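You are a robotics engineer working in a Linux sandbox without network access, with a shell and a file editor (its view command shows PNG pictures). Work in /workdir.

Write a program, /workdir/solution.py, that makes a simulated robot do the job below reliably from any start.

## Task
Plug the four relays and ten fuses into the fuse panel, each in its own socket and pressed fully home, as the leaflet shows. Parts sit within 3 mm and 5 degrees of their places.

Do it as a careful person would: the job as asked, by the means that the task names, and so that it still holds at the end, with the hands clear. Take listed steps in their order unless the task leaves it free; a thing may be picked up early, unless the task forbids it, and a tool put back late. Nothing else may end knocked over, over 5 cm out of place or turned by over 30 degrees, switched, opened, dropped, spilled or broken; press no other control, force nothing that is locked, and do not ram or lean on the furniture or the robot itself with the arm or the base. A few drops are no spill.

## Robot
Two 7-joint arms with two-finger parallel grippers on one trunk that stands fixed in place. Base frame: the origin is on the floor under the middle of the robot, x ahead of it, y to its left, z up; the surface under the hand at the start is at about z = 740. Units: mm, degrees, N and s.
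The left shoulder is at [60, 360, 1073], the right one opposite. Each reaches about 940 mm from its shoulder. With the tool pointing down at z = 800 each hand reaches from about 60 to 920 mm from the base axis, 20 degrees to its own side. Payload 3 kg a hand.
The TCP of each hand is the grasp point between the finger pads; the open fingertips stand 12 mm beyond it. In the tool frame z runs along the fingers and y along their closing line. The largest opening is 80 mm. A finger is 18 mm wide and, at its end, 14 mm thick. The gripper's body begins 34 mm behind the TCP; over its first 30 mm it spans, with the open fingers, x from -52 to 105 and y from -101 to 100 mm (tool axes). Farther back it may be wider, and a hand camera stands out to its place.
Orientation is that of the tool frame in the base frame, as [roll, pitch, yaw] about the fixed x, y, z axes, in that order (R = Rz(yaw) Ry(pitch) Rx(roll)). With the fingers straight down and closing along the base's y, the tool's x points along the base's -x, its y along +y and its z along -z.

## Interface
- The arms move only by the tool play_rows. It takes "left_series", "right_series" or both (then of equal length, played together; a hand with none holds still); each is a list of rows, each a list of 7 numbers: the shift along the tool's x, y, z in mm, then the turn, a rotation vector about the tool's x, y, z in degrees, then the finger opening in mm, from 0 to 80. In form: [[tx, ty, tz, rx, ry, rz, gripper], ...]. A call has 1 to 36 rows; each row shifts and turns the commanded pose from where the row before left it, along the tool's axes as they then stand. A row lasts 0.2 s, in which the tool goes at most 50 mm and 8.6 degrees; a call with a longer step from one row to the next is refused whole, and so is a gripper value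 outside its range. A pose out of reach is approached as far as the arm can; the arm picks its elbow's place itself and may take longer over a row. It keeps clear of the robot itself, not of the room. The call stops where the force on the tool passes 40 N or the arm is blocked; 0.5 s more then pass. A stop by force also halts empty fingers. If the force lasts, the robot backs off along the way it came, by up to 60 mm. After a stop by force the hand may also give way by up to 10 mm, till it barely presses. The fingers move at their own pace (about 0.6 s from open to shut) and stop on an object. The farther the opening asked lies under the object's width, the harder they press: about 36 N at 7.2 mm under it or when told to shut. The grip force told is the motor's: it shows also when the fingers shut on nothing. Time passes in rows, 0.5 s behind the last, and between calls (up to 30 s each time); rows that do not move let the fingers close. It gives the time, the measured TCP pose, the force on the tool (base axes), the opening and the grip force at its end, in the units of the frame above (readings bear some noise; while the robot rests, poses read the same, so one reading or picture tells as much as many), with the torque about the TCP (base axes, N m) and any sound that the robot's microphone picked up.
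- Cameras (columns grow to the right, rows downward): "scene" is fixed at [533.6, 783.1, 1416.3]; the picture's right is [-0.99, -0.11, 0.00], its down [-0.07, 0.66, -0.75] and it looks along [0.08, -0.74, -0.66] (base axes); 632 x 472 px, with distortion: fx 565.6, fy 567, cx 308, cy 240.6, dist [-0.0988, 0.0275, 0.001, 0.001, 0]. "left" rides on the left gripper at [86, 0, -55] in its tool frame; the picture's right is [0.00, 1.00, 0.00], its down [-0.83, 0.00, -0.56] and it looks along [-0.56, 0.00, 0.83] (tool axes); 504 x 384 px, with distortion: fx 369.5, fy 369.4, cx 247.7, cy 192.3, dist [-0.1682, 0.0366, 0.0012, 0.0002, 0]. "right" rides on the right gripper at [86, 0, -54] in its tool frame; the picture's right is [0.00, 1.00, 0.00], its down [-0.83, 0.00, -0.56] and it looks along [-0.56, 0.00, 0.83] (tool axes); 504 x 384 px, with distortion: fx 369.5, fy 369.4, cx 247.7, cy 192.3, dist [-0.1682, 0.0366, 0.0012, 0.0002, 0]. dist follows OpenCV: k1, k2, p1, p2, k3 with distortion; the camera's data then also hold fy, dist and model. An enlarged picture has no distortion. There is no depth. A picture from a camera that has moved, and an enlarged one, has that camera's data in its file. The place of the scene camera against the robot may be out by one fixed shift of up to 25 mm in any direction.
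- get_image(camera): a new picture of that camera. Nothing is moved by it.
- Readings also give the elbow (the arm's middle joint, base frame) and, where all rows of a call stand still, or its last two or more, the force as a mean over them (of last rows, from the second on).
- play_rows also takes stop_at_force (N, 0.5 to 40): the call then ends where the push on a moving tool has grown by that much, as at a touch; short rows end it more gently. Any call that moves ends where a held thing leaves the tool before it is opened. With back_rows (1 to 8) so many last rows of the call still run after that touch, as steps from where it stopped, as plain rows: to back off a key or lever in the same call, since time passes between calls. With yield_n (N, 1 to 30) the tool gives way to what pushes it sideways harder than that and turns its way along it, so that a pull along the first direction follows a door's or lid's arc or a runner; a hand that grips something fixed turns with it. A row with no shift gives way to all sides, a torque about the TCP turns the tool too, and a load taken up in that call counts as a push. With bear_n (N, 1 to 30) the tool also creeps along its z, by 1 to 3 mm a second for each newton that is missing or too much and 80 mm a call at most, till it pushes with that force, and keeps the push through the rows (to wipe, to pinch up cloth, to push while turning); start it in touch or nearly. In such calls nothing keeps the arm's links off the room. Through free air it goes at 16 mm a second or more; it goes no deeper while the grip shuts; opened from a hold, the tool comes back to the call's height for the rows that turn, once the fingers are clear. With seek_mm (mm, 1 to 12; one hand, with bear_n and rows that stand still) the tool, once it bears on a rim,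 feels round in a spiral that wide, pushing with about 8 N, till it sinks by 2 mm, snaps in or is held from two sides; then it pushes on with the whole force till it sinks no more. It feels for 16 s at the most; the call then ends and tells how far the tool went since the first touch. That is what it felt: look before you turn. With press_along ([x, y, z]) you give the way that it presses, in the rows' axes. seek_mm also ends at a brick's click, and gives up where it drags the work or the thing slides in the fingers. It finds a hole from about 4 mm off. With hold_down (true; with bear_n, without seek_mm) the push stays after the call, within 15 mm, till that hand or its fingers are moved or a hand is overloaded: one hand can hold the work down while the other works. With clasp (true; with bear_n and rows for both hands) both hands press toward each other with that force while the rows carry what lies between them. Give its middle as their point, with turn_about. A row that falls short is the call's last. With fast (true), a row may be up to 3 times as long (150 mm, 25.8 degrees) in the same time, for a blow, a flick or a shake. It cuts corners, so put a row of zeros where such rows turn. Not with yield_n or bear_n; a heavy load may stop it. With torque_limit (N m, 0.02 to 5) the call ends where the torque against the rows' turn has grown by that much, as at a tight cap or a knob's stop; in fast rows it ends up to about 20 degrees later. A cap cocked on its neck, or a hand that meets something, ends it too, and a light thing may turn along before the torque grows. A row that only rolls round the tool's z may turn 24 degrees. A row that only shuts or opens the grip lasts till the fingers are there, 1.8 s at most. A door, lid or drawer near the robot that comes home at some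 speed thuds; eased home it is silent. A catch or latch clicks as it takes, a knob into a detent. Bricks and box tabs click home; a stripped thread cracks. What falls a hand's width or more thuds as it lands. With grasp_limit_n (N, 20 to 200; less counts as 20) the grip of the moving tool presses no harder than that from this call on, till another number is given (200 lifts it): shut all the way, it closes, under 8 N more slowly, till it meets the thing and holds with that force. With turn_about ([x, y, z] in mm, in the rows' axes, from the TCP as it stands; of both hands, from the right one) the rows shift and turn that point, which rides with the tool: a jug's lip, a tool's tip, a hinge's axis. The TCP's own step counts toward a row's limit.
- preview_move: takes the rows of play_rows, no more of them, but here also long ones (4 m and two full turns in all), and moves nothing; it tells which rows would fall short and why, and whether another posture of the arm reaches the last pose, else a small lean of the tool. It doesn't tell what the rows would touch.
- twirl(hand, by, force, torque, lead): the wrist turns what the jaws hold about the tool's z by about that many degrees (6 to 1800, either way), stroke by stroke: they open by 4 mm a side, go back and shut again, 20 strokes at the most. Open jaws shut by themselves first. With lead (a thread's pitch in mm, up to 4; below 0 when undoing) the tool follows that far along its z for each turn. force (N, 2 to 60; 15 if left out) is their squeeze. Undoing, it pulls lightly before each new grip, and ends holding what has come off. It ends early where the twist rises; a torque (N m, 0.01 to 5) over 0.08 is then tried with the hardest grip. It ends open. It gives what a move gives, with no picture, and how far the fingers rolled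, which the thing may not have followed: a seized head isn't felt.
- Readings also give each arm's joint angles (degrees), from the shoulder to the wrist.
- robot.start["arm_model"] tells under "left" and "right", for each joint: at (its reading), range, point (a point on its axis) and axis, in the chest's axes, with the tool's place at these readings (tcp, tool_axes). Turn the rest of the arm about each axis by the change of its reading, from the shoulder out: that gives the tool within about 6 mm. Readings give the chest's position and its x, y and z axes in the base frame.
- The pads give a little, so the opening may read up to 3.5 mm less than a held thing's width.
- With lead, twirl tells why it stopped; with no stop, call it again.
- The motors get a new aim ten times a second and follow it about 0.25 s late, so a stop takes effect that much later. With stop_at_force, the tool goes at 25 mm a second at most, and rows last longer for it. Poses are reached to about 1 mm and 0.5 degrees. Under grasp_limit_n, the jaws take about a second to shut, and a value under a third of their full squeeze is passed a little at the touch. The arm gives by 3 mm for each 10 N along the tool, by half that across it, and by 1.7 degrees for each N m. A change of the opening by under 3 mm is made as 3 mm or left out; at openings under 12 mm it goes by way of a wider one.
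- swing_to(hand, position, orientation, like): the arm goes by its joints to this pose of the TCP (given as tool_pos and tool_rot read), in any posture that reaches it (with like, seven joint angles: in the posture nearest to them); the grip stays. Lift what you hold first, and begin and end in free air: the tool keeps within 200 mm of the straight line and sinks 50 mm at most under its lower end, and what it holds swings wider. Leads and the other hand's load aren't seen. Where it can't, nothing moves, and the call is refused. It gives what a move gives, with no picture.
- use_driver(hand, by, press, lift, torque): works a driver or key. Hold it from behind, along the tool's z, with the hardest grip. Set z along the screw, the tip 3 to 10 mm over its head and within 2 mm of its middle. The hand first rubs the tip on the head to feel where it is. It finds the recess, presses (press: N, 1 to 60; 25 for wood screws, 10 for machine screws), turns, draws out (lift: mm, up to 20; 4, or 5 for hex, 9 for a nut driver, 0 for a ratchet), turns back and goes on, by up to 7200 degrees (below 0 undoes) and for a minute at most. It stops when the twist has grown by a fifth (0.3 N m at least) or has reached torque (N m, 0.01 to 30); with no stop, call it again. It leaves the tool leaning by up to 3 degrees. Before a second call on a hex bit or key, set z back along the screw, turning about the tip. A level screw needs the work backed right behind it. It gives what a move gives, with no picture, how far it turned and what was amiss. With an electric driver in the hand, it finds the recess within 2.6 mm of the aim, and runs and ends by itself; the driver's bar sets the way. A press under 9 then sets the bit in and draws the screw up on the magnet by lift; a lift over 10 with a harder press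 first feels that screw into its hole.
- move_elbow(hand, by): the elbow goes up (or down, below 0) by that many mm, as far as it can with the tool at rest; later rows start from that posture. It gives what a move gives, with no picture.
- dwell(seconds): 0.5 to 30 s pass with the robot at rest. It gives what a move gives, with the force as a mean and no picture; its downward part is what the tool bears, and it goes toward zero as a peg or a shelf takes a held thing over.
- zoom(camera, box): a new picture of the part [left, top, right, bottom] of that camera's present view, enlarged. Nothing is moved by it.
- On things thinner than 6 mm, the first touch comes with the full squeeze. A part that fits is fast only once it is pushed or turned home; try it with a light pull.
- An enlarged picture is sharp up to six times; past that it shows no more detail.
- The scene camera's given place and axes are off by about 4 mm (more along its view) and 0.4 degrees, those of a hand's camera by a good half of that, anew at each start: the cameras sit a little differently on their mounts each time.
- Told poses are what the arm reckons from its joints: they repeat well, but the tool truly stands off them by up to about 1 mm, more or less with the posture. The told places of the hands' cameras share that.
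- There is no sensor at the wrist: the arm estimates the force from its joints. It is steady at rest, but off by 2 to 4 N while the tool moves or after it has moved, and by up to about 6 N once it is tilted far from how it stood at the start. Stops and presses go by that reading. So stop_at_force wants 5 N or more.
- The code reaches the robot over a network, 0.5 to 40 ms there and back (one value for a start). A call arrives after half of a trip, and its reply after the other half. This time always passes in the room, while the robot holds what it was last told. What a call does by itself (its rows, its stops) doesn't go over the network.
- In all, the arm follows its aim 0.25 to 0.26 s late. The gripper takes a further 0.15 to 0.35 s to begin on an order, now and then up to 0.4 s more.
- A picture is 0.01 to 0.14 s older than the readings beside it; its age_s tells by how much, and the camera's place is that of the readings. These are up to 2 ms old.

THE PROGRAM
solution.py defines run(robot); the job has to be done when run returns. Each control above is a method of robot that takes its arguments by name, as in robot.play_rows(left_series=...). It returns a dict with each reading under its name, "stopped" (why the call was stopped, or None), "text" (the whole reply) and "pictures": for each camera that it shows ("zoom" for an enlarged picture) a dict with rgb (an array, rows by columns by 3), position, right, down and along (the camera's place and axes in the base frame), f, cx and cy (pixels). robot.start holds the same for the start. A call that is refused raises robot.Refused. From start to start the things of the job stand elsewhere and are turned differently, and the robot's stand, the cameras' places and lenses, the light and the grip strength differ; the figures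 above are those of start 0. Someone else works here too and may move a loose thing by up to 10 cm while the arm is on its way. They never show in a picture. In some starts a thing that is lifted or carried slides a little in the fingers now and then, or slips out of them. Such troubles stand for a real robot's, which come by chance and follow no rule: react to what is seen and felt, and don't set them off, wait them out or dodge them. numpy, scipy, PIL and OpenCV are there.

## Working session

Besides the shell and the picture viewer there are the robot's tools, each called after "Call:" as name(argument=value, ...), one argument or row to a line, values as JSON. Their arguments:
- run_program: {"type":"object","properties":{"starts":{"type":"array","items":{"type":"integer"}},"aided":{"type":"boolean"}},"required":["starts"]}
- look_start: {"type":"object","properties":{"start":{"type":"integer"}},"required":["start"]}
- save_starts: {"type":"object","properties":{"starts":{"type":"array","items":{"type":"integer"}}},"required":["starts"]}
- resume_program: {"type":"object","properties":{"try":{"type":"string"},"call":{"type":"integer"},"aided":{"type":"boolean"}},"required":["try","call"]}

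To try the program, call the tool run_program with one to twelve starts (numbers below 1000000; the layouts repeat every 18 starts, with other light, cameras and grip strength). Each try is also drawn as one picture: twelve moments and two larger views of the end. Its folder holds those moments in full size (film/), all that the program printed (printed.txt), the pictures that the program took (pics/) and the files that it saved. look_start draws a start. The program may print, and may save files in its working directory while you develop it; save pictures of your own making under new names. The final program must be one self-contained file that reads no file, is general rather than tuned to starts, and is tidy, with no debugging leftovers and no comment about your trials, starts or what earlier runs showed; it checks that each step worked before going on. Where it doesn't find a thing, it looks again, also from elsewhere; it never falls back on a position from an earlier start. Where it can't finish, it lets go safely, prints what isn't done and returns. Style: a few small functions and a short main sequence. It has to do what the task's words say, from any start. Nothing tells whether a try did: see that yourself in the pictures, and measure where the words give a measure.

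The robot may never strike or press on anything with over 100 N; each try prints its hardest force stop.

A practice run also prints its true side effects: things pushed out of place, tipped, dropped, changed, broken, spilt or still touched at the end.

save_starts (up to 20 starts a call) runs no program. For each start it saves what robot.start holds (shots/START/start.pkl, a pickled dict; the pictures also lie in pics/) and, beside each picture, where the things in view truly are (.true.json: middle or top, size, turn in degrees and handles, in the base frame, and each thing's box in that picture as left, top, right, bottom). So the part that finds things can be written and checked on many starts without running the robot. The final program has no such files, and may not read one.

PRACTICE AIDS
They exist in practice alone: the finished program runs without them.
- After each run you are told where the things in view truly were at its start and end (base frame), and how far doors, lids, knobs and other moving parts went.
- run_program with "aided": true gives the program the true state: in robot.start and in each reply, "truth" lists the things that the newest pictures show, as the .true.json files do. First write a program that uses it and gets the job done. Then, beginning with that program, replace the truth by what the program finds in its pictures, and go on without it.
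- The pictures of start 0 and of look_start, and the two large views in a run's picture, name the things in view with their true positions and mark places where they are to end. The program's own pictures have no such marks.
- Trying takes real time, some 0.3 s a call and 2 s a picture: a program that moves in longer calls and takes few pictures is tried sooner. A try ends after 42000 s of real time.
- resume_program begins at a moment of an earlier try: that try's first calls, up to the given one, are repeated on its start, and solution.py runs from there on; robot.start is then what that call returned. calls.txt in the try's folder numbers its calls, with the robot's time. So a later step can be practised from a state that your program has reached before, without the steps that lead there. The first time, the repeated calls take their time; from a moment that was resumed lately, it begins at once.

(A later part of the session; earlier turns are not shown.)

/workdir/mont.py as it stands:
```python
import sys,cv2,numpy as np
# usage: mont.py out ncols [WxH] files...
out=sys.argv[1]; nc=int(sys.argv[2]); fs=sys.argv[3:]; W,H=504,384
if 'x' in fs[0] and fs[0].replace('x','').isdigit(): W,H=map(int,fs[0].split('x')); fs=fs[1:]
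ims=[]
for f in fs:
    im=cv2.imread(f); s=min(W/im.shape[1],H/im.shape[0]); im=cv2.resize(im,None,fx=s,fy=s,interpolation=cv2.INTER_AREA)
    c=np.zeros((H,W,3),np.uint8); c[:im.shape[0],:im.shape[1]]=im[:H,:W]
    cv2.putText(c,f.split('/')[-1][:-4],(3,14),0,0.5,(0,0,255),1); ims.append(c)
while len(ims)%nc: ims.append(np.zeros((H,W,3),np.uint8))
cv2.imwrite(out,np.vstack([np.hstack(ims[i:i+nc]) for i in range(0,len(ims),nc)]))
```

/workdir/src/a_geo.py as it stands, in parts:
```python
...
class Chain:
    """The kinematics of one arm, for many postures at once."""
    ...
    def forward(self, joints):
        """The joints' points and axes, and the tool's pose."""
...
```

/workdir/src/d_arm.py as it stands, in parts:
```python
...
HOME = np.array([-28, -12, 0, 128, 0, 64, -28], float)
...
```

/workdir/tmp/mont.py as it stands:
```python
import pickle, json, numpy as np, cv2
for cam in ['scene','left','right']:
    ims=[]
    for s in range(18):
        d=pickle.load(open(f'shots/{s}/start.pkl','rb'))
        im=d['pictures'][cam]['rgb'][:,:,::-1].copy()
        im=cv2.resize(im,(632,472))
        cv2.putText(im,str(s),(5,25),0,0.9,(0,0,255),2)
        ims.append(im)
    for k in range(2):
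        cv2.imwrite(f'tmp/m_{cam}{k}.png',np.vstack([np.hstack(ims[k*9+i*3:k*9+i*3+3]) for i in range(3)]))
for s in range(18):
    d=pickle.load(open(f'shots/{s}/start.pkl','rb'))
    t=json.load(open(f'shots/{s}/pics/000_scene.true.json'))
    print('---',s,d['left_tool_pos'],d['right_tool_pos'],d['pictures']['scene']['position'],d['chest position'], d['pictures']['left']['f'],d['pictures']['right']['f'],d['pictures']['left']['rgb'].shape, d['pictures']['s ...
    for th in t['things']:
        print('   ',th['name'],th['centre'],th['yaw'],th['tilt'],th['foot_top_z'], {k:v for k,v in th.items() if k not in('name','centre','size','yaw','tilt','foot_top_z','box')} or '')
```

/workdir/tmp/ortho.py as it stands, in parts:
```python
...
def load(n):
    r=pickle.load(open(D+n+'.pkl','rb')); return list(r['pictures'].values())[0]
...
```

Call:
run_program(
  starts=[0,3],
  aided=true,
)

```text
start 0: the program ran to its end; ended at 123 s after 103 calls; force stops 0; side effects: none; picture: runs/009_start0/film.png
truly, at the start (base frame, mm): black relay middle [799.0, 147.0, 754.0], turned 16.0 degrees; green relay middle [582.0, 173.0, 754.0], turned -17.0 degrees; grey relay middle [800.0, 264.0, 754.0], turned -69.0 degrees; yellow relay middle [722.0, 368.0, 754.0], turned 51.0 degrees; blue maxi fuse middle [608.0, 19.0, 750.0], turned -173.0 degrees; orange maxi fuse middle [802.0, -407.0, 744.0], turned 120.0 degrees; green maxi fuse middle [769.0, -99.0, 750.0], turned 3.0 degrees; red maxi fuse middle [760.0, -202.0, 744.0], turned -86.0 degrees; yellow blade fuse middle [812.0, -257.0, 743.0], turned -83.0 degrees; red blade fuse middle [488.0, -173.0, 743.0], turned -33.0 degrees; green blade fuse middle [590.0, -202.0, 743.0], turned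 147.0 degrees; brown blade fuse middle [823.0, -164.0, 743.0], turned -107.0 degrees; blue blade fuse middle [473.0, -237.0, 743.0], turned -102.0 degrees; purple blade fuse middle [598.0, -167.0, 743.0], turned -118.0 degrees; fuse holder middle [685.0, -275.0, 749.0], turned -90.0 degrees; relay holder middle [685.0, 255.0, 749.0], turned -90.0 degrees
truly, at the end (base frame, mm): black relay middle [799.0, 147.0, 754.0], turned 16.0 degrees; green relay middle [582.0, 173.0, 754.0], turned -17.0 degrees; grey relay middle [800.0, 264.0, 754.0], turned -69.0 degrees; yellow relay middle [722.0, 368.0, 754.0], turned 51.0 degrees; blue maxi fuse middle [608.0, 19.0, 750.0], turned -173.0 degrees; orange maxi fuse middle [802.0, -407.0, 744.0], turned 120.0 degrees; green maxi fuse middle [769.0, -99.0, 750.0], turned 3.0 degrees; red maxi fuse middle [760.0, -202.0, 744.0], turned -86.0 degrees; yellow blade fuse middle [812.0, -257.0, 743.0], turned -83.0 degrees; red blade fuse middle [488.0, -173.0, 743.0], turned -33.0 degrees; green blade fuse middle [590.0, -202.0, 743.0], turned 147.0 degrees; brown blade fuse middle [823.0, -164.0, 743.0], turned -107.0 degrees; purple blade fuse middle [598.0, -167.0, 743.0], turned -118.0 degrees
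panel [686.58   3.96 789.34   0.05   0.18   0.19] 0.9760395
touch True [656.4  34.  801.8] [-0.7 -1.7  0.7]
cal [-2.98 -1.21 -0.81 -0.08 -0.05  0.  ] [685.86   0.85 789.8    0.     0.01   0.16]
touch True [656.4 -29.  802.4] [-0.1  0.3 -0.4]
cal [ 0.69 -0.41 -0.38  0.21 -0.11 -0.08] [684.95  -0.46 790.4    0.01  -0.    -0.19]
brown blade fuse [ 138.58 -163.1   -47.39] out of reach

start 3: the program ran to its end; ended at 133 s after 104 calls; force stops 0; side effects: none; picture: runs/009_start3/film.png
truly, at the start (base frame, mm): black relay middle [771.0, -80.0, 759.0], turned 0.0 degrees; green relay middle [548.0, 291.0, 754.0], turned -1.0 degrees; grey relay middle [613.0, 157.0, 758.0], turned 66.0 degrees; yellow relay middle [843.0, 212.0, 754.0], turned -10.0 degrees; blue maxi fuse middle [684.0, -141.0, 750.0], turned -101.0 degrees; orange maxi fuse middle [712.0, -453.0, 744.0], turned -84.0 degrees; green maxi fuse middle [881.0, -364.0, 744.0], turned -100.0 degrees; red maxi fuse middle [510.0, -61.0, 744.0], turned 1.0 degrees; yellow blade fuse middle [609.0, -76.0, 749.0], turned 163.0 degrees; red blade fuse middle [799.0, -326.0, 743.0], turned -165.0 degrees; green blade fuse middle [521.0, -135.0, 743.0], turned 85.0 degrees; brown blade fuse middle [493.0, -180.0, 743.0], turned -84.0 degrees; blue blade fuse middle [538.0, 5.0, 743.0], turned 176.0 degrees; purple blade fuse middle [515.0, -283.0, 743.0], turned 110.0 degrees; relay holder middle [685.0, 255.0, 749.0], turned -90.0 degrees; fuse holder middle [685.0, -275.0, 749.0], turned -90.0 degrees
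truly, at the end (base frame, mm): black relay middle [771.0, -80.0, 759.0], turned 0.0 degrees; green relay middle [548.0, 291.0, 754.0], turned -1.0 degrees; grey relay middle [613.0, 157.0, 758.0], turned 66.0 degrees; yellow relay middle [843.0, 212.0, 754.0], turned -10.0 degrees; blue maxi fuse middle [684.0, -141.0, 750.0], turned -101.0 degrees; orange maxi fuse middle [712.0, -453.0, 744.0], turned -84.0 degrees; green maxi fuse middle [881.0, -364.0, 744.0], turned -100.0 degrees; red maxi fuse middle [510.0, -61.0, 744.0], turned 1.0 degrees; yellow blade fuse middle [609.0, -76.0, 749.0], turned 163.0 degrees; red blade fuse middle [799.0, -326.0, 743.0], turned -165.0 degrees; green blade fuse middle [521.0, -135.0, 743.0], turned 85.0 degrees; brown blade fuse middle [493.0, -180.0, 743.0], turned -84.0 degrees; blue blade fuse middle [538.0, 5.0, 743.0], turned 176.0 degrees; purple blade fuse middle [515.0, -283.0, 743.0], turned 110.0 degrees
panel [683.76   3.04 794.62   0.04  -0.41  -0.08] 0.9949656
touch True [653.8  32.9 802.4] [-0.3  2.   2.7]
cal [-2.76  0.43  4.03  0.08 -0.09 -0.02] [685.     0.35 790.41   0.    -0.    -0.15]
touch True [654.9 -29.6 802.3] [-0.3  0.6 -0.6]
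cal [ 2.23 -0.42 -2.71 -0.07  0.1   0.01] [685.44  -0.9  790.29  -0.     0.    -0.23]
green maxi fuse [ 197.02 -362.3   -46.32] out of reach
```

Call:
run_program(
  starts=[1,2,4,5,6,7,8,9],
  aided=true,
)

```text
start 1: the program ran to its end; ended at 123 s after 104 calls; force stops 0; side effects: none; picture: runs/010_start1/film.png
truly, at the start (base frame, mm): black relay middle [916.0, 282.0, 754.0], turned -68.0 degrees; green relay middle [519.0, 340.0, 754.0], turned 81.0 degrees; grey relay middle [518.0, 167.0, 754.0], turned 163.0 degrees; yellow relay middle [526.0, 224.0, 754.0], turned -73.0 degrees; blue maxi fuse middle [784.0, -281.0, 744.0], turned -110.0 degrees; orange maxi fuse middle [500.0, 16.0, 744.0], turned -128.0 degrees; green maxi fuse middle [833.0, -404.0, 744.0], turned 12.0 degrees; red maxi fuse middle [626.0, -171.0, 744.0], turned -113.0 degrees; yellow blade fuse middle [670.0, -398.0, 743.0], turned 22.0 degrees; red blade fuse middle [786.0, -224.0, 743.0], turned -137.0 degrees; green blade fuse middle [765.0, -163.0, 743.0], turned 129.0 degrees; brown blade fuse middle [537.0, -227.0, 743.0], turned 174.0 degrees; blue blade fuse middle [596.0, -226.0, 743.0], turned -35.0 degrees; purple blade fuse middle [533.0, -136.0, 743.0], turned -83.0 degrees; relay holder middle [685.0, 255.0, 749.0], turned -90.0 degrees; fuse holder middle [685.0, -275.0, 749.0], turned -90.0 degrees
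truly, at the end (base frame, mm): black relay middle [916.0, 282.0, 754.0], turned -68.0 degrees; green relay middle [519.0, 340.0, 754.0], turned 81.0 degrees; grey relay middle [518.0, 167.0, 754.0], turned 163.0 degrees; yellow relay middle [526.0, 224.0, 754.0], turned -73.0 degrees; blue maxi fuse middle [784.0, -281.0, 744.0], turned -110.0 degrees; orange maxi fuse middle [500.0, 16.0, 744.0], turned -128.0 degrees; green maxi fuse middle [833.0, -404.0, 744.0], turned 12.0 degrees; red maxi fuse middle [626.0, -171.0, 744.0], turned -113.0 degrees; yellow blade fuse middle [670.0, -398.0, 743.0], turned 22.0 degrees; red blade fuse middle [786.0, -224.0, 743.0], turned -137.0 degrees; green blade fuse middle [765.0, -163.0, 743.0], turned 129.0 degrees; brown blade fuse middle [537.0, -227.0, 743.0], turned 174.0 degrees; blue blade fuse middle [596.0, -226.0, 743.0], turned -35.0 degrees; purple blade fuse middle [533.0, -136.0, 743.0], turned -83.0 degrees
panel [685.33   0.35 787.34  -0.28   0.14  -0.01] 0.998349
touch True [655.8  30.  802.5] [-0.5  0.1  0.8]
cal [-1.1   2.51 -3.26  0.16  0.2   0.15] [685.34   0.07 790.49  -0.01  -0.02  -0.03]
black relay [230.5  282.06 -36.49] out of reach
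touch True [655.3 -29.7 802.2] [-0.4 -1.   0.7]
cal [ 0.79  0.03 -0.45 -0.01  0.03 -0.  ] [686.26  -1.88 790.19  -0.03  -0.02   0.15]

start 2: the program ran to its end; ended at 128 s after 106 calls; force stops 0; side effects: none; picture: runs/010_start2/film.png
truly, at the start (base frame, mm): black relay middle [708.0, 122.0, 754.0], turned -118.0 degrees; green relay middle [542.0, 109.0, 757.0], turned 90.0 degrees; grey relay middle [692.0, 60.0, 754.0], turned 133.0 degrees; yellow relay middle [612.0, 117.0, 754.0], turned 93.0 degrees; blue maxi fuse middle [396.0, -299.0, 744.0], turned 135.0 degrees; orange maxi fuse middle [692.0, -302.0, 744.0], turned -69.0 degrees; green maxi fuse middle [787.0, -266.0, 744.0], turned -54.0 degrees; red maxi fuse middle [725.0, -241.0, 744.0], turned 21.0 degrees; yellow blade fuse middle [467.0, -91.0, 743.0], turned 111.0 degrees; red blade fuse middle [332.0, -358.0, 743.0], turned -107.0 degrees; green blade fuse middle [625.0, -416.0, 743.0], turned 115.0 degrees; brown blade fuse middle [442.0, -178.0, 743.0], turned -115.0 degrees; blue blade fuse middle [729.0, -427.0, 743.0], turned -36.0 degrees; purple blade fuse middle [556.0, -207.0, 743.0], turned 154.0 degrees; relay holder middle [585.0, 205.0, 749.0], turned -90.0 degrees; fuse holder middle [585.0, -325.0, 749.0], turned -90.0 degrees
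truly, at the end (base frame, mm): black relay middle [708.0, 122.0, 754.0], turned -118.0 degrees; green relay middle [542.0, 109.0, 757.0], turned 90.0 degrees; grey relay middle [692.0, 60.0, 754.0], turned 133.0 degrees; yellow relay middle [612.0, 117.0, 754.0], turned 93.0 degrees; blue maxi fuse middle [396.0, -299.0, 744.0], turned 135.0 degrees; orange maxi fuse middle [692.0, -302.0, 744.0], turned -69.0 degrees; green maxi fuse middle [787.0, -266.0, 744.0], turned -54.0 degrees; red maxi fuse middle [725.0, -241.0, 744.0], turned 21.0 degrees; yellow blade fuse middle [467.0, -91.0, 743.0], turned 111.0 degrees; red blade fuse middle [332.0, -358.0, 743.0], turned -107.0 degrees; green blade fuse middle [625.0, -416.0, 743.0], turned 115.0 degrees; brown blade fuse middle [442.0, -178.0, 743.0], turned -115.0 degrees; blue blade fuse middle [729.0, -427.0, 743.0], turned -36.0 degrees; purple blade fuse middle [556.0, -207.0, 743.0], turned 154.0 degrees; fuse holder middle [585.0, -325.0, 749.0], turned -90.0 degrees
panel [588.61 -47.22 788.62  -0.07  -0.27  -0.01] 0.99436086
touch True [558.6 -17.3 802.2] [1.2 0.5 1.1]
cal [-1.62 -0.86 -2.54  0.2   0.07  0.01] [585.69 -48.78 790.2   -0.01   0.    -0.04]
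touch True [555.7 -78.7 802.5] [-0.6  0.3  0.1]
cal [0.87 0.78 2.47 0.09 0.11 0.04] [585.92 -51.56 790.5   -0.01  -0.01  -0.18]
green maxi fuse [ 201.76 -213.78  -46.56] out of reach

start 4: the program ran to its end; ended at 129 s after 100 calls; force stops 0; side effects: none; picture: runs/010_start4/film.png
truly, at the start (base frame, mm): black relay middle [630.0, 205.0, 758.0], turned 90.0 degrees; green relay middle [779.0, 105.0, 757.0], turned 0.0 degrees; grey relay middle [774.0, 265.0, 754.0], turned -11.0 degrees; yellow relay middle [895.0, 253.0, 754.0], turned 150.0 degrees; blue maxi fuse middle [486.0, -215.0, 744.0], turned 49.0 degrees; orange maxi fuse middle [520.0, -115.0, 744.0], turned 162.0 degrees; green maxi fuse middle [765.0, -279.0, 744.0], turned -3.0 degrees; red maxi fuse middle [822.0, -166.0, 744.0], turned -73.0 degrees; yellow blade fuse middle [848.0, -324.0, 743.0], turned -124.0 degrees; red blade fuse middle [510.0, -56.0, 743.0], turned 73.0 degrees; green blade fuse middle [569.0, -57.0, 743.0], turned -129.0 degrees; brown blade fuse middle [803.0, -112.0, 743.0], turned -68.0 degrees; purple blade fuse middle [601.0, 97.0, 747.0], turned 180.0 degrees; fuse holder middle [685.0, -225.0, 749.0], turned -90.0 degrees; relay holder middle [685.0, 305.0, 749.0], turned -90.0 degrees
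truly, at the end (base frame, mm): black relay middle [630.0, 205.0, 758.0], turned 90.0 degrees; green relay middle [779.0, 105.0, 757.0], turned 0.0 degrees; grey relay middle [774.0, 265.0, 754.0], turned -11.0 degrees; yellow relay middle [895.0, 253.0, 754.0], turned 150.0 degrees; blue maxi fuse middle [486.0, -215.0, 744.0], turned 49.0 degrees; orange maxi fuse middle [520.0, -115.0, 744.0], turned 162.0 degrees; green maxi fuse middle [765.0, -279.0, 744.0], turned -3.0 degrees; red maxi fuse middle [822.0, -166.0, 744.0], turned -73.0 degrees; yellow blade fuse middle [848.0, -324.0, 743.0], turned -124.0 degrees; red blade fuse middle [510.0, -56.0, 743.0], turned 73.0 degrees; green blade fuse middle [569.0, -57.0, 743.0], turned -129.0 degrees; brown blade fuse middle [803.0, -112.0, 743.0], turned -68.0 degrees; blue blade fuse middle [764.0, -29.0, 749.0], turned -15.0 degrees; purple blade fuse middle [562.0, 43.0, 743.0], turned 71.0 degrees
panel [685.77  49.91 787.43  -0.04  -0.49  -0.23] 0.8518508
touch True [655.8  79.7 802.5] [-0.4  1.2 -0.2]
cal [-0.19  0.52 -4.21  0.27  0.04  0.02] [683.61  50.13 790.49  -0.    -0.01  -0.24]
yellow relay [210.55 203.74 -36.5 ] out of reach
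touch True [653.2  20.3 802.6] [-1.   2.9  1.9]
cal [-0.3   1.49  0.14 -0.    0.02  0.  ] [685.99  51.04 790.6   -0.    -0.01  -0.03]
red maxi fuse [ 136.13 -216.96  -46.63] out of reach
yellow blade fuse [ 162.21 -374.95  -47.64] no free way for the arm

start 5: the program ran to its end; ended at 142 s after 107 calls; force stops 0; side effects: none; picture: runs/010_start5/film.png
truly, at the start (base frame, mm): black relay middle [540.0, 339.0, 754.0], turned -101.0 degrees; green relay middle [453.0, 151.0, 754.0], turned -96.0 degrees; grey relay middle [819.0, 367.0, 754.0], turned -147.0 degrees; yellow relay middle [542.0, 200.0, 754.0], turned 46.0 degrees; blue maxi fuse middle [793.0, 66.0, 744.0], turned -3.0 degrees; orange maxi fuse middle [676.0, -168.0, 744.0], turned 22.0 degrees; green maxi fuse middle [784.0, -88.0, 744.0], turned -2.0 degrees; red maxi fuse middle [878.0, -393.0, 744.0], turned -41.0 degrees; yellow blade fuse middle [745.0, -148.0, 748.0], turned -90.0 degrees; red blade fuse middle [838.0, -286.0, 743.0], turned -19.0 degrees; green blade fuse middle [849.0, -211.0, 743.0], turned -72.0 degrees; brown blade fuse middle [526.0, -27.0, 743.0], turned 82.0 degrees; blue blade fuse middle [670.0, -431.0, 743.0], turned -143.0 degrees; purple blade fuse middle [596.0, -21.0, 746.0], turned -179.0 degrees; relay holder middle [685.0, 255.0, 749.0], turned -90.0 degrees; fuse holder middle [685.0, -275.0, 749.0], turned -90.0 degrees
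truly, at the end (base frame, mm): black relay middle [540.0, 339.0, 754.0], turned -101.0 degrees; green relay middle [453.0, 151.0, 754.0], turned -96.0 degrees; grey relay middle [819.0, 367.0, 754.0], turned -147.0 degrees; yellow relay middle [542.0, 200.0, 754.0], turned 46.0 degrees; blue maxi fuse middle [793.0, 66.0, 744.0], turned -3.0 degrees; green maxi fuse middle [784.0, -88.0, 744.0], turned -2.0 degrees; red maxi fuse middle [878.0, -393.0, 744.0], turned -41.0 degrees; red blade fuse middle [838.0, -286.0, 743.0], turned -19.0 degrees; green blade fuse middle [849.0, -211.0, 743.0], turned -72.0 degrees; brown blade fuse middle [526.0, -27.0, 743.0], turned 82.0 degrees; blue blade fuse middle [670.0, -431.0, 743.0], turned -143.0 degrees; purple blade fuse middle [596.0, -21.0, 746.0], turned -179.0 degrees
panel [684.54   0.8  791.31   0.02   0.23  -0.  ] 0.97053826
touch True [654.4  30.6 802.4] [ 0.  -1.3  0.8]
cal [-0.36  2.26  1.61  0.07 -0.01  0.02] [686.72  -0.01 790.4    0.    -0.01  -0.03]
touch True [656.7 -30.4 802.4] [ 1.2 -0.2  0.7]
cal [ 1.66  2.51 -0.57 -0.02  0.06 -0.02] [684.66  -0.6  790.39   0.    -0.02   0.13]
red maxi fuse [ 192.43 -392.84  -46.45] out of reach
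green blade fuse [ 163.85 -210.78  -47.44] out of reach

start 6: the program ran to its end; ended at 127 s after 99 calls; force stops 0; side effects: none; picture: runs/010_start6/film.png
truly, at the start (base frame, mm): black relay middle [484.0, 230.0, 754.0], turned 21.0 degrees; green relay middle [537.0, -123.0, 755.0], turned -179.0 degrees; grey relay middle [758.0, 242.0, 754.0], turned 128.0 degrees; yellow relay middle [539.0, -51.0, 757.0], turned 180.0 degrees; blue maxi fuse middle [812.0, -275.0, 744.0], turned 139.0 degrees; orange maxi fuse middle [638.0, -426.0, 744.0], turned 52.0 degrees; green maxi fuse middle [490.0, -177.0, 744.0], turned -167.0 degrees; red maxi fuse middle [485.0, -304.0, 744.0], turned 157.0 degrees; yellow blade fuse middle [412.0, -353.0, 743.0], turned 90.0 degrees; red blade fuse middle [759.0, -245.0, 743.0], turned -41.0 degrees; green blade fuse middle [399.0, -113.0, 743.0], turned -102.0 degrees; brown blade fuse middle [559.0, -329.0, 743.0], turned -73.0 degrees; blue blade fuse middle [530.0, -228.0, 743.0], turned -107.0 degrees; purple blade fuse middle [762.0, -342.0, 743.0], turned 63.0 degrees; relay holder middle [635.0, 205.0, 749.0], turned -90.0 degrees; fuse holder middle [635.0, -325.0, 749.0], turned -90.0 degrees
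truly, at the end (base frame, mm): black relay middle [484.0, 230.0, 754.0], turned 21.0 degrees; green relay middle [537.0, -123.0, 755.0], turned -179.0 degrees; grey relay middle [758.0, 242.0, 754.0], turned 128.0 degrees; yellow relay middle [539.0, -51.0, 757.0], turned 180.0 degrees; blue maxi fuse middle [812.0, -275.0, 744.0], turned 139.0 degrees; orange maxi fuse middle [638.0, -426.0, 744.0], turned 52.0 degrees; green maxi fuse middle [463.0, -121.0, 744.0], turned -165.0 degrees; red maxi fuse middle [485.0, -304.0, 744.0], turned 157.0 degrees; yellow blade fuse middle [412.0, -353.0, 743.0], turned 90.0 degrees; red blade fuse middle [759.0, -245.0, 743.0], turned -41.0 degrees; green blade fuse middle [399.0, -113.0, 743.0], turned -102.0 degrees; brown blade fuse middle [559.0, -329.0, 743.0], turned -73.0 degrees; blue blade fuse middle [530.0, -228.0, 743.0], turned -107.0 degrees; purple blade fuse middle [762.0, -342.0, 743.0], turned 63.0 degrees
panel [636.73 -46.46 790.12   0.01  -0.22   0.22] 0.96467346
touch True [606.9 -16.9 802.7] [ 0.9  0.3 -0.2]
cal [-2.18  0.66 -0.7   0.12 -0.03  0.02] [636.2  -49.19 790.7    0.    -0.01   0.09]
touch True [606.3 -79.1 802.1] [ 0.1 -0.8  0.5]
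cal [ 1.1   0.71 -3.22 -0.18 -0.09 -0.03] [634.49 -51.67 790.09   0.     0.01   0.32]
blue maxi fuse [ 176.28 -224.3   -46.05] out of reach

start 7: the program ran to its end; ended at 129 s after 105 calls; force stops 0; side effects: none; picture: runs/010_start7/film.png
truly, at the start (base frame, mm): black relay middle [498.0, 14.0, 759.0], turned -179.0 degrees; green relay middle [441.0, 167.0, 754.0], turned 36.0 degrees; grey relay middle [734.0, 122.0, 754.0], turned -144.0 degrees; yellow relay middle [717.0, 304.0, 754.0], turned 78.0 degrees; blue maxi fuse middle [740.0, -243.0, 744.0], turned 88.0 degrees; orange maxi fuse middle [705.0, -185.0, 744.0], turned -17.0 degrees; green maxi fuse middle [717.0, -330.0, 744.0], turned 153.0 degrees; red maxi fuse middle [490.0, -320.0, 744.0], turned 16.0 degrees; yellow blade fuse middle [692.0, -86.0, 749.0], turned -125.0 degrees; red blade fuse middle [472.0, -146.0, 743.0], turned 101.0 degrees; green blade fuse middle [678.0, -54.0, 743.0], turned -155.0 degrees; brown blade fuse middle [467.0, -209.0, 743.0], turned -9.0 degrees; blue blade fuse middle [729.0, 67.0, 743.0], turned -170.0 degrees; purple blade fuse middle [433.0, 42.0, 743.0], turned -136.0 degrees; relay holder middle [585.0, 255.0, 749.0], turned -90.0 degrees; fuse holder middle [570.0, -306.0, 749.0], turned -87.0 degrees
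truly, at the end (base frame, mm): black relay middle [440.0, -41.0, 754.0], turned 11.0 degrees; green relay middle [441.0, 167.0, 754.0], turned 36.0 degrees; grey relay middle [734.0, 122.0, 754.0], turned -144.0 degrees; yellow relay middle [717.0, 304.0, 754.0], turned 78.0 degrees; blue maxi fuse middle [740.0, -243.0, 744.0], turned 88.0 degrees; orange maxi fuse middle [705.0, -185.0, 744.0], turned -17.0 degrees; green maxi fuse middle [717.0, -330.0, 744.0], turned 153.0 degrees; red maxi fuse middle [490.0, -320.0, 744.0], turned 16.0 degrees; yellow blade fuse middle [692.0, -86.0, 749.0], turned -125.0 degrees; red blade fuse middle [472.0, -146.0, 743.0], turned 101.0 degrees; brown blade fuse middle [467.0, -209.0, 743.0], turned -9.0 degrees; blue blade fuse middle [729.0, 67.0, 743.0], turned -170.0 degrees; purple blade fuse middle [433.0, 42.0, 743.0], turned -136.0 degrees
panel [587.75  -0.75 785.75   0.18  -0.02   0.2 ] 0.96280783
touch True [557.4  29.5 802.3] [-0.2 -0.2  1.1]
cal [-0.12  0.88 -4.54  0.04 -0.14 -0.01] [585.95  -1.26 790.28   0.01  -0.01   0.18]
touch True [555.3 -31.2 802.7] [3.1 1.6 1.2]
cal [ 0.09 -0.02 -3.4   0.09  0.02 -0.03] [585.06  -0.22 790.67   0.02  -0.02  -0.08]
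blue maxi fuse [ 155.28 -242.57  -46.64] out of reach

start 8: the program crashed; ended at 2 s after 1 calls; force stops 1, the hardest at 66 N; side effects: none; picture: runs/010_start8/film.png
truly, at the start (base frame, mm): black relay middle [580.0, 471.0, 754.0], turned 147.0 degrees; green relay middle [390.0, 239.0, 754.0], turned 24.0 degrees; grey relay middle [719.0, 278.0, 754.0], turned 79.0 degrees; yellow relay middle [690.0, 479.0, 754.0], turned -63.0 degrees; blue maxi fuse middle [706.0, -67.0, 744.0], turned 175.0 degrees; orange maxi fuse middle [743.0, -167.0, 744.0], turned -8.0 degrees; green maxi fuse middle [648.0, -290.0, 744.0], turned -157.0 degrees; red maxi fuse middle [452.0, -292.0, 744.0], turned 101.0 degrees; yellow blade fuse middle [666.0, -147.0, 743.0], turned 166.0 degrees; red blade fuse middle [392.0, -83.0, 743.0], turned -104.0 degrees; green blade fuse middle [459.0, -220.0, 743.0], turned -84.0 degrees; brown blade fuse middle [459.0, -49.0, 743.0], turned 66.0 degrees; purple blade fuse middle [417.0, 50.0, 743.0], turned -146.0 degrees; fuse holder middle [585.0, -175.0, 749.0], turned -90.0 degrees; relay holder middle [585.0, 355.0, 749.0], turned -90.0 degrees; leaflet middle [860.0, 213.0, 873.0], turned -89.0 degrees
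truly, at the end (base frame, mm): black relay middle [580.0, 471.0, 754.0], turned 147.0 degrees; green relay middle [390.0, 239.0, 754.0], turned 24.0 degrees; grey relay middle [719.0, 278.0, 754.0], turned 79.0 degrees; yellow relay middle [690.0, 479.0, 754.0], turned -63.0 degrees; blue maxi fuse middle [706.0, -67.0, 744.0], turned 175.0 degrees; orange maxi fuse middle [743.0, -167.0, 744.0], turned -8.0 degrees; green maxi fuse middle [648.0, -290.0, 744.0], turned -157.0 degrees; red maxi fuse middle [452.0, -292.0, 744.0], turned 101.0 degrees; yellow blade fuse middle [666.0, -147.0, 743.0], turned 166.0 degrees; red blade fuse middle [392.0, -83.0, 743.0], turned -104.0 degrees; green blade fuse middle [459.0, -220.0, 743.0], turned -84.0 degrees; brown blade fuse middle [459.0, -49.0, 743.0], turned 66.0 degrees; blue blade fuse middle [577.0, -291.0, 743.0], turned 66.0 degrees; purple blade fuse middle [417.0, 50.0, 743.0], turned -146.0 degrees; relay holder middle [585.0, 355.0, 749.0], turned -90.0 degrees; leaflet middle [860.0, 213.0, 873.0], turned -89.0 degrees
Traceback (most recent call last):
  File "solution.py", line 632, in run
    arms[1].swing(HOME)
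    ~~~~~~~~~~~~~^^^^^^
  File "solution.py", line 573, in swing
    raise Trouble("the arm was stopped on its way")
<run_path>.Trouble: the arm was stopped on its way

start 9: the program crashed; ended at 89 s after 67 calls; force stops 0; side effects: none; picture: runs/010_start9/film.png
truly, at the start (base frame, mm): black relay middle [573.0, 477.0, 754.0], turned -5.0 degrees; green relay middle [705.0, 230.0, 754.0], turned -37.0 degrees; grey relay middle [428.0, 222.0, 754.0], turned 56.0 degrees; yellow relay middle [701.0, 405.0, 754.0], turned 24.0 degrees; blue maxi fuse middle [512.0, -322.0, 744.0], turned -14.0 degrees; orange maxi fuse middle [697.0, -218.0, 744.0], turned 48.0 degrees; green maxi fuse middle [417.0, -132.0, 744.0], turned 94.0 degrees; red maxi fuse middle [671.0, 154.0, 749.0], turned 0.0 degrees; yellow blade fuse middle [416.0, -43.0, 743.0], turned -13.0 degrees; red blade fuse middle [571.0, -37.0, 749.0], turned -49.0 degrees; green blade fuse middle [452.0, 110.0, 743.0], turned 48.0 degrees; brown blade fuse middle [409.0, 113.0, 743.0], turned 94.0 degrees; blue blade fuse middle [544.0, -68.0, 743.0], turned -96.0 degrees; purple blade fuse middle [635.0, -74.0, 743.0], turned 109.0 degrees; fuse holder middle [585.0, -175.0, 749.0], turned -90.0 degrees; relay holder middle [585.0, 355.0, 749.0], turned -90.0 degrees
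truly, at the end (base frame, mm): black relay middle [573.0, 477.0, 754.0], turned -5.0 degrees; green relay middle [705.0, 230.0, 754.0], turned -37.0 degrees; grey relay middle [428.0, 222.0, 754.0], turned 56.0 degrees; yellow relay middle [701.0, 405.0, 754.0], turned 24.0 degrees; blue maxi fuse middle [512.0, -322.0, 744.0], turned -14.0 degrees; orange maxi fuse middle [697.0, -218.0, 744.0], turned 48.0 degrees; green maxi fuse middle [417.0, -132.0, 744.0], turned 94.0 degrees; red maxi fuse middle [671.0, 154.0, 749.0], turned 0.0 degrees; yellow blade fuse middle [416.0, -43.0, 743.0], turned -13.0 degrees; green blade fuse middle [452.0, 110.0, 743.0], turned 48.0 degrees; brown blade fuse middle [409.0, 113.0, 743.0], turned 94.0 degrees; blue blade fuse middle [544.0, -68.0, 743.0], turned -96.0 degrees; purple blade fuse middle [635.0, -74.0, 743.0], turned 109.0 degrees; relay holder middle [585.0, 355.0, 749.0], turned -90.0 degrees; leaflet middle [847.0, 33.0, 873.0], turned -89.0 degrees; fuse holder middle [585.0, -175.0, 749.0], turned -90.0 degrees
panel [582.14  99.07 792.07   0.    -0.05  -0.14] 0.9935498
touch True [552.  129.6 802. ] [ 0.3 -2.5  1.8]
cal [ 1.2   1.73  3.04  0.14 -0.01 -0.01] [584.18 100.66 790.01   0.    -0.    -0.08]
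touch True [554.   70.6 802.6] [-1.   0.3 -1.6]
Traceback (most recent call last):
  File "solution.py", line 650, in run
    a.mount,panel=calibrate(views,panel); print('cal',untwist(a.mount),untwist(panel))
                  ~~~~~~~~~^^^^^^^^^^^^^
  File "solution.py", line 431, in calibrate
    raise Trouble("the panel's print is not clear")
<run_path>.Trouble: the panel's print is not clear
```

View /workdir/runs/010_start8/film.png

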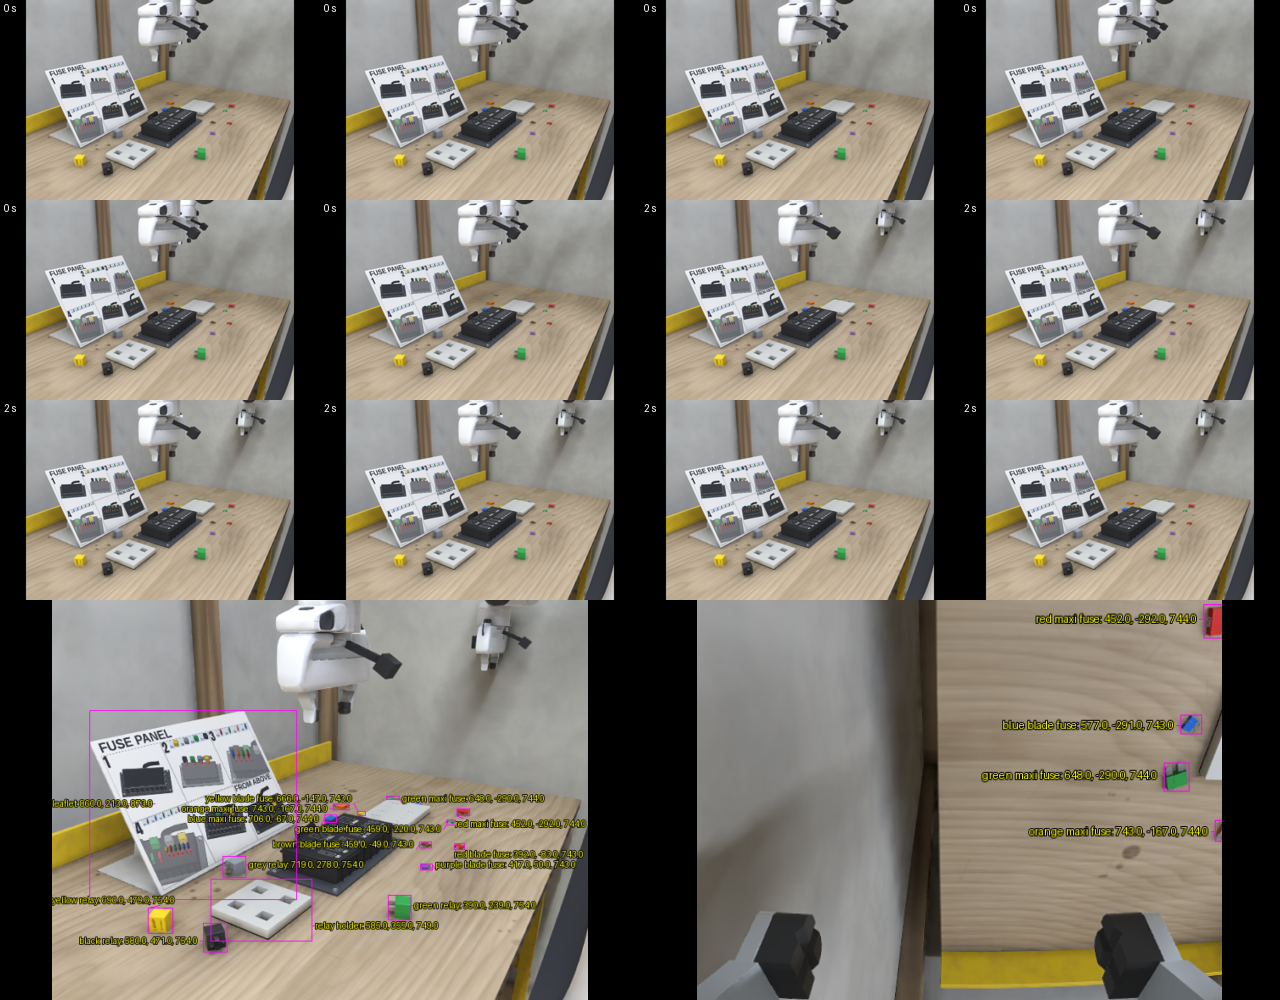

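```bash
cd /workdir && cat runs/010_start8/calls.txt; ls runs/010_start8/film runs/010_start9/pics | tail -30; tail -12 runs/010_start9/calls.txt
```

```text
1 2.1 s swing_to
037_zoom.json
037_zoom.png
039_zoom.json
039_zoom.png
041_zoom.json
041_zoom.png
044_zoom.json
044_zoom.png
046_zoom.json
046_zoom.png
048_zoom.json
048_zoom.png
051_zoom.json
051_zoom.png
055_zoom.json
055_zoom.png
059_zoom.json
059_zoom.png
062_zoom.json
062_zoom.png
065_zoom.json
065_zoom.png
067_zoom.json
067_zoom.png
076_zoom.json
076_zoom.png
078_zoom.json
078_zoom.png
081_zoom.json
081_zoom.png
56 71.3 s zoom
57 73.6 s swing_to
58 76.3 s swing_to
59 78.0 s play_rows
60 80.0 s play_rows
61 81.4 s play_rows
62 83.4 s swing_to
63 83.4 s zoom
64 85.4 s swing_to
65 85.4 s zoom
66 88.7 s swing_to
67 88.7 s zoom
```

```bash
cd /workdir && python3 mont.py tmp/v.png 4 474x354 $(for s in 0 1 2 3 4 5 6 7 8 9 10 11 12 13 14 15 16 17 18 19; do cp shots/$s/pics/000_scene.png tmp/s$s.png; echo tmp/s$s.png; done); python3 mont.py tmp/v2.png 3 runs/010_start9/pics/06[357]_zoom.png; python3 - <<'E'
import sys; sys.path.insert(0,'/workdir')
from dev import *
s=pickle.load(open('shots/8/start.pkl','rb'))
for h in ('left','right'):
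    c=Chain(s,h); p,a,t=c.forward(HOME[None]); print(p[0],t[0])
E
```

```text
[[  60.1   359.9  1072.9 ]
 [  60.1   359.9  1072.9 ]
 [   2.02  329.06 1382.04]
 [  73.31  366.89 1399.11]
 [ 410.05  545.92 1305.01]
 [ 410.05  545.92 1305.01]
 [ 487.71  587.28 1197.98]] [[  -1.      0.     -0.    487.66]
 [   0.      1.      0.    587.31]
 [   0.      0.     -1.   1097.98]
 [   0.      0.      0.      1.  ]]
[[  60.1  -360.1  1072.9 ]
 [  60.1  -360.1  1072.9 ]
 [   2.11 -329.27 1382.02]
 [  73.36 -367.17 1399.17]
 [ 410.04 -546.19 1304.94]
 [ 410.04 -546.19 1304.94]
 [ 487.65 -587.47 1197.94]] [[  -1.      0.     -0.    487.65]
 [   0.      1.      0.   -587.48]
 [   0.      0.     -1.   1097.94]
 [   0.      0.      0.      1.  ]]
```

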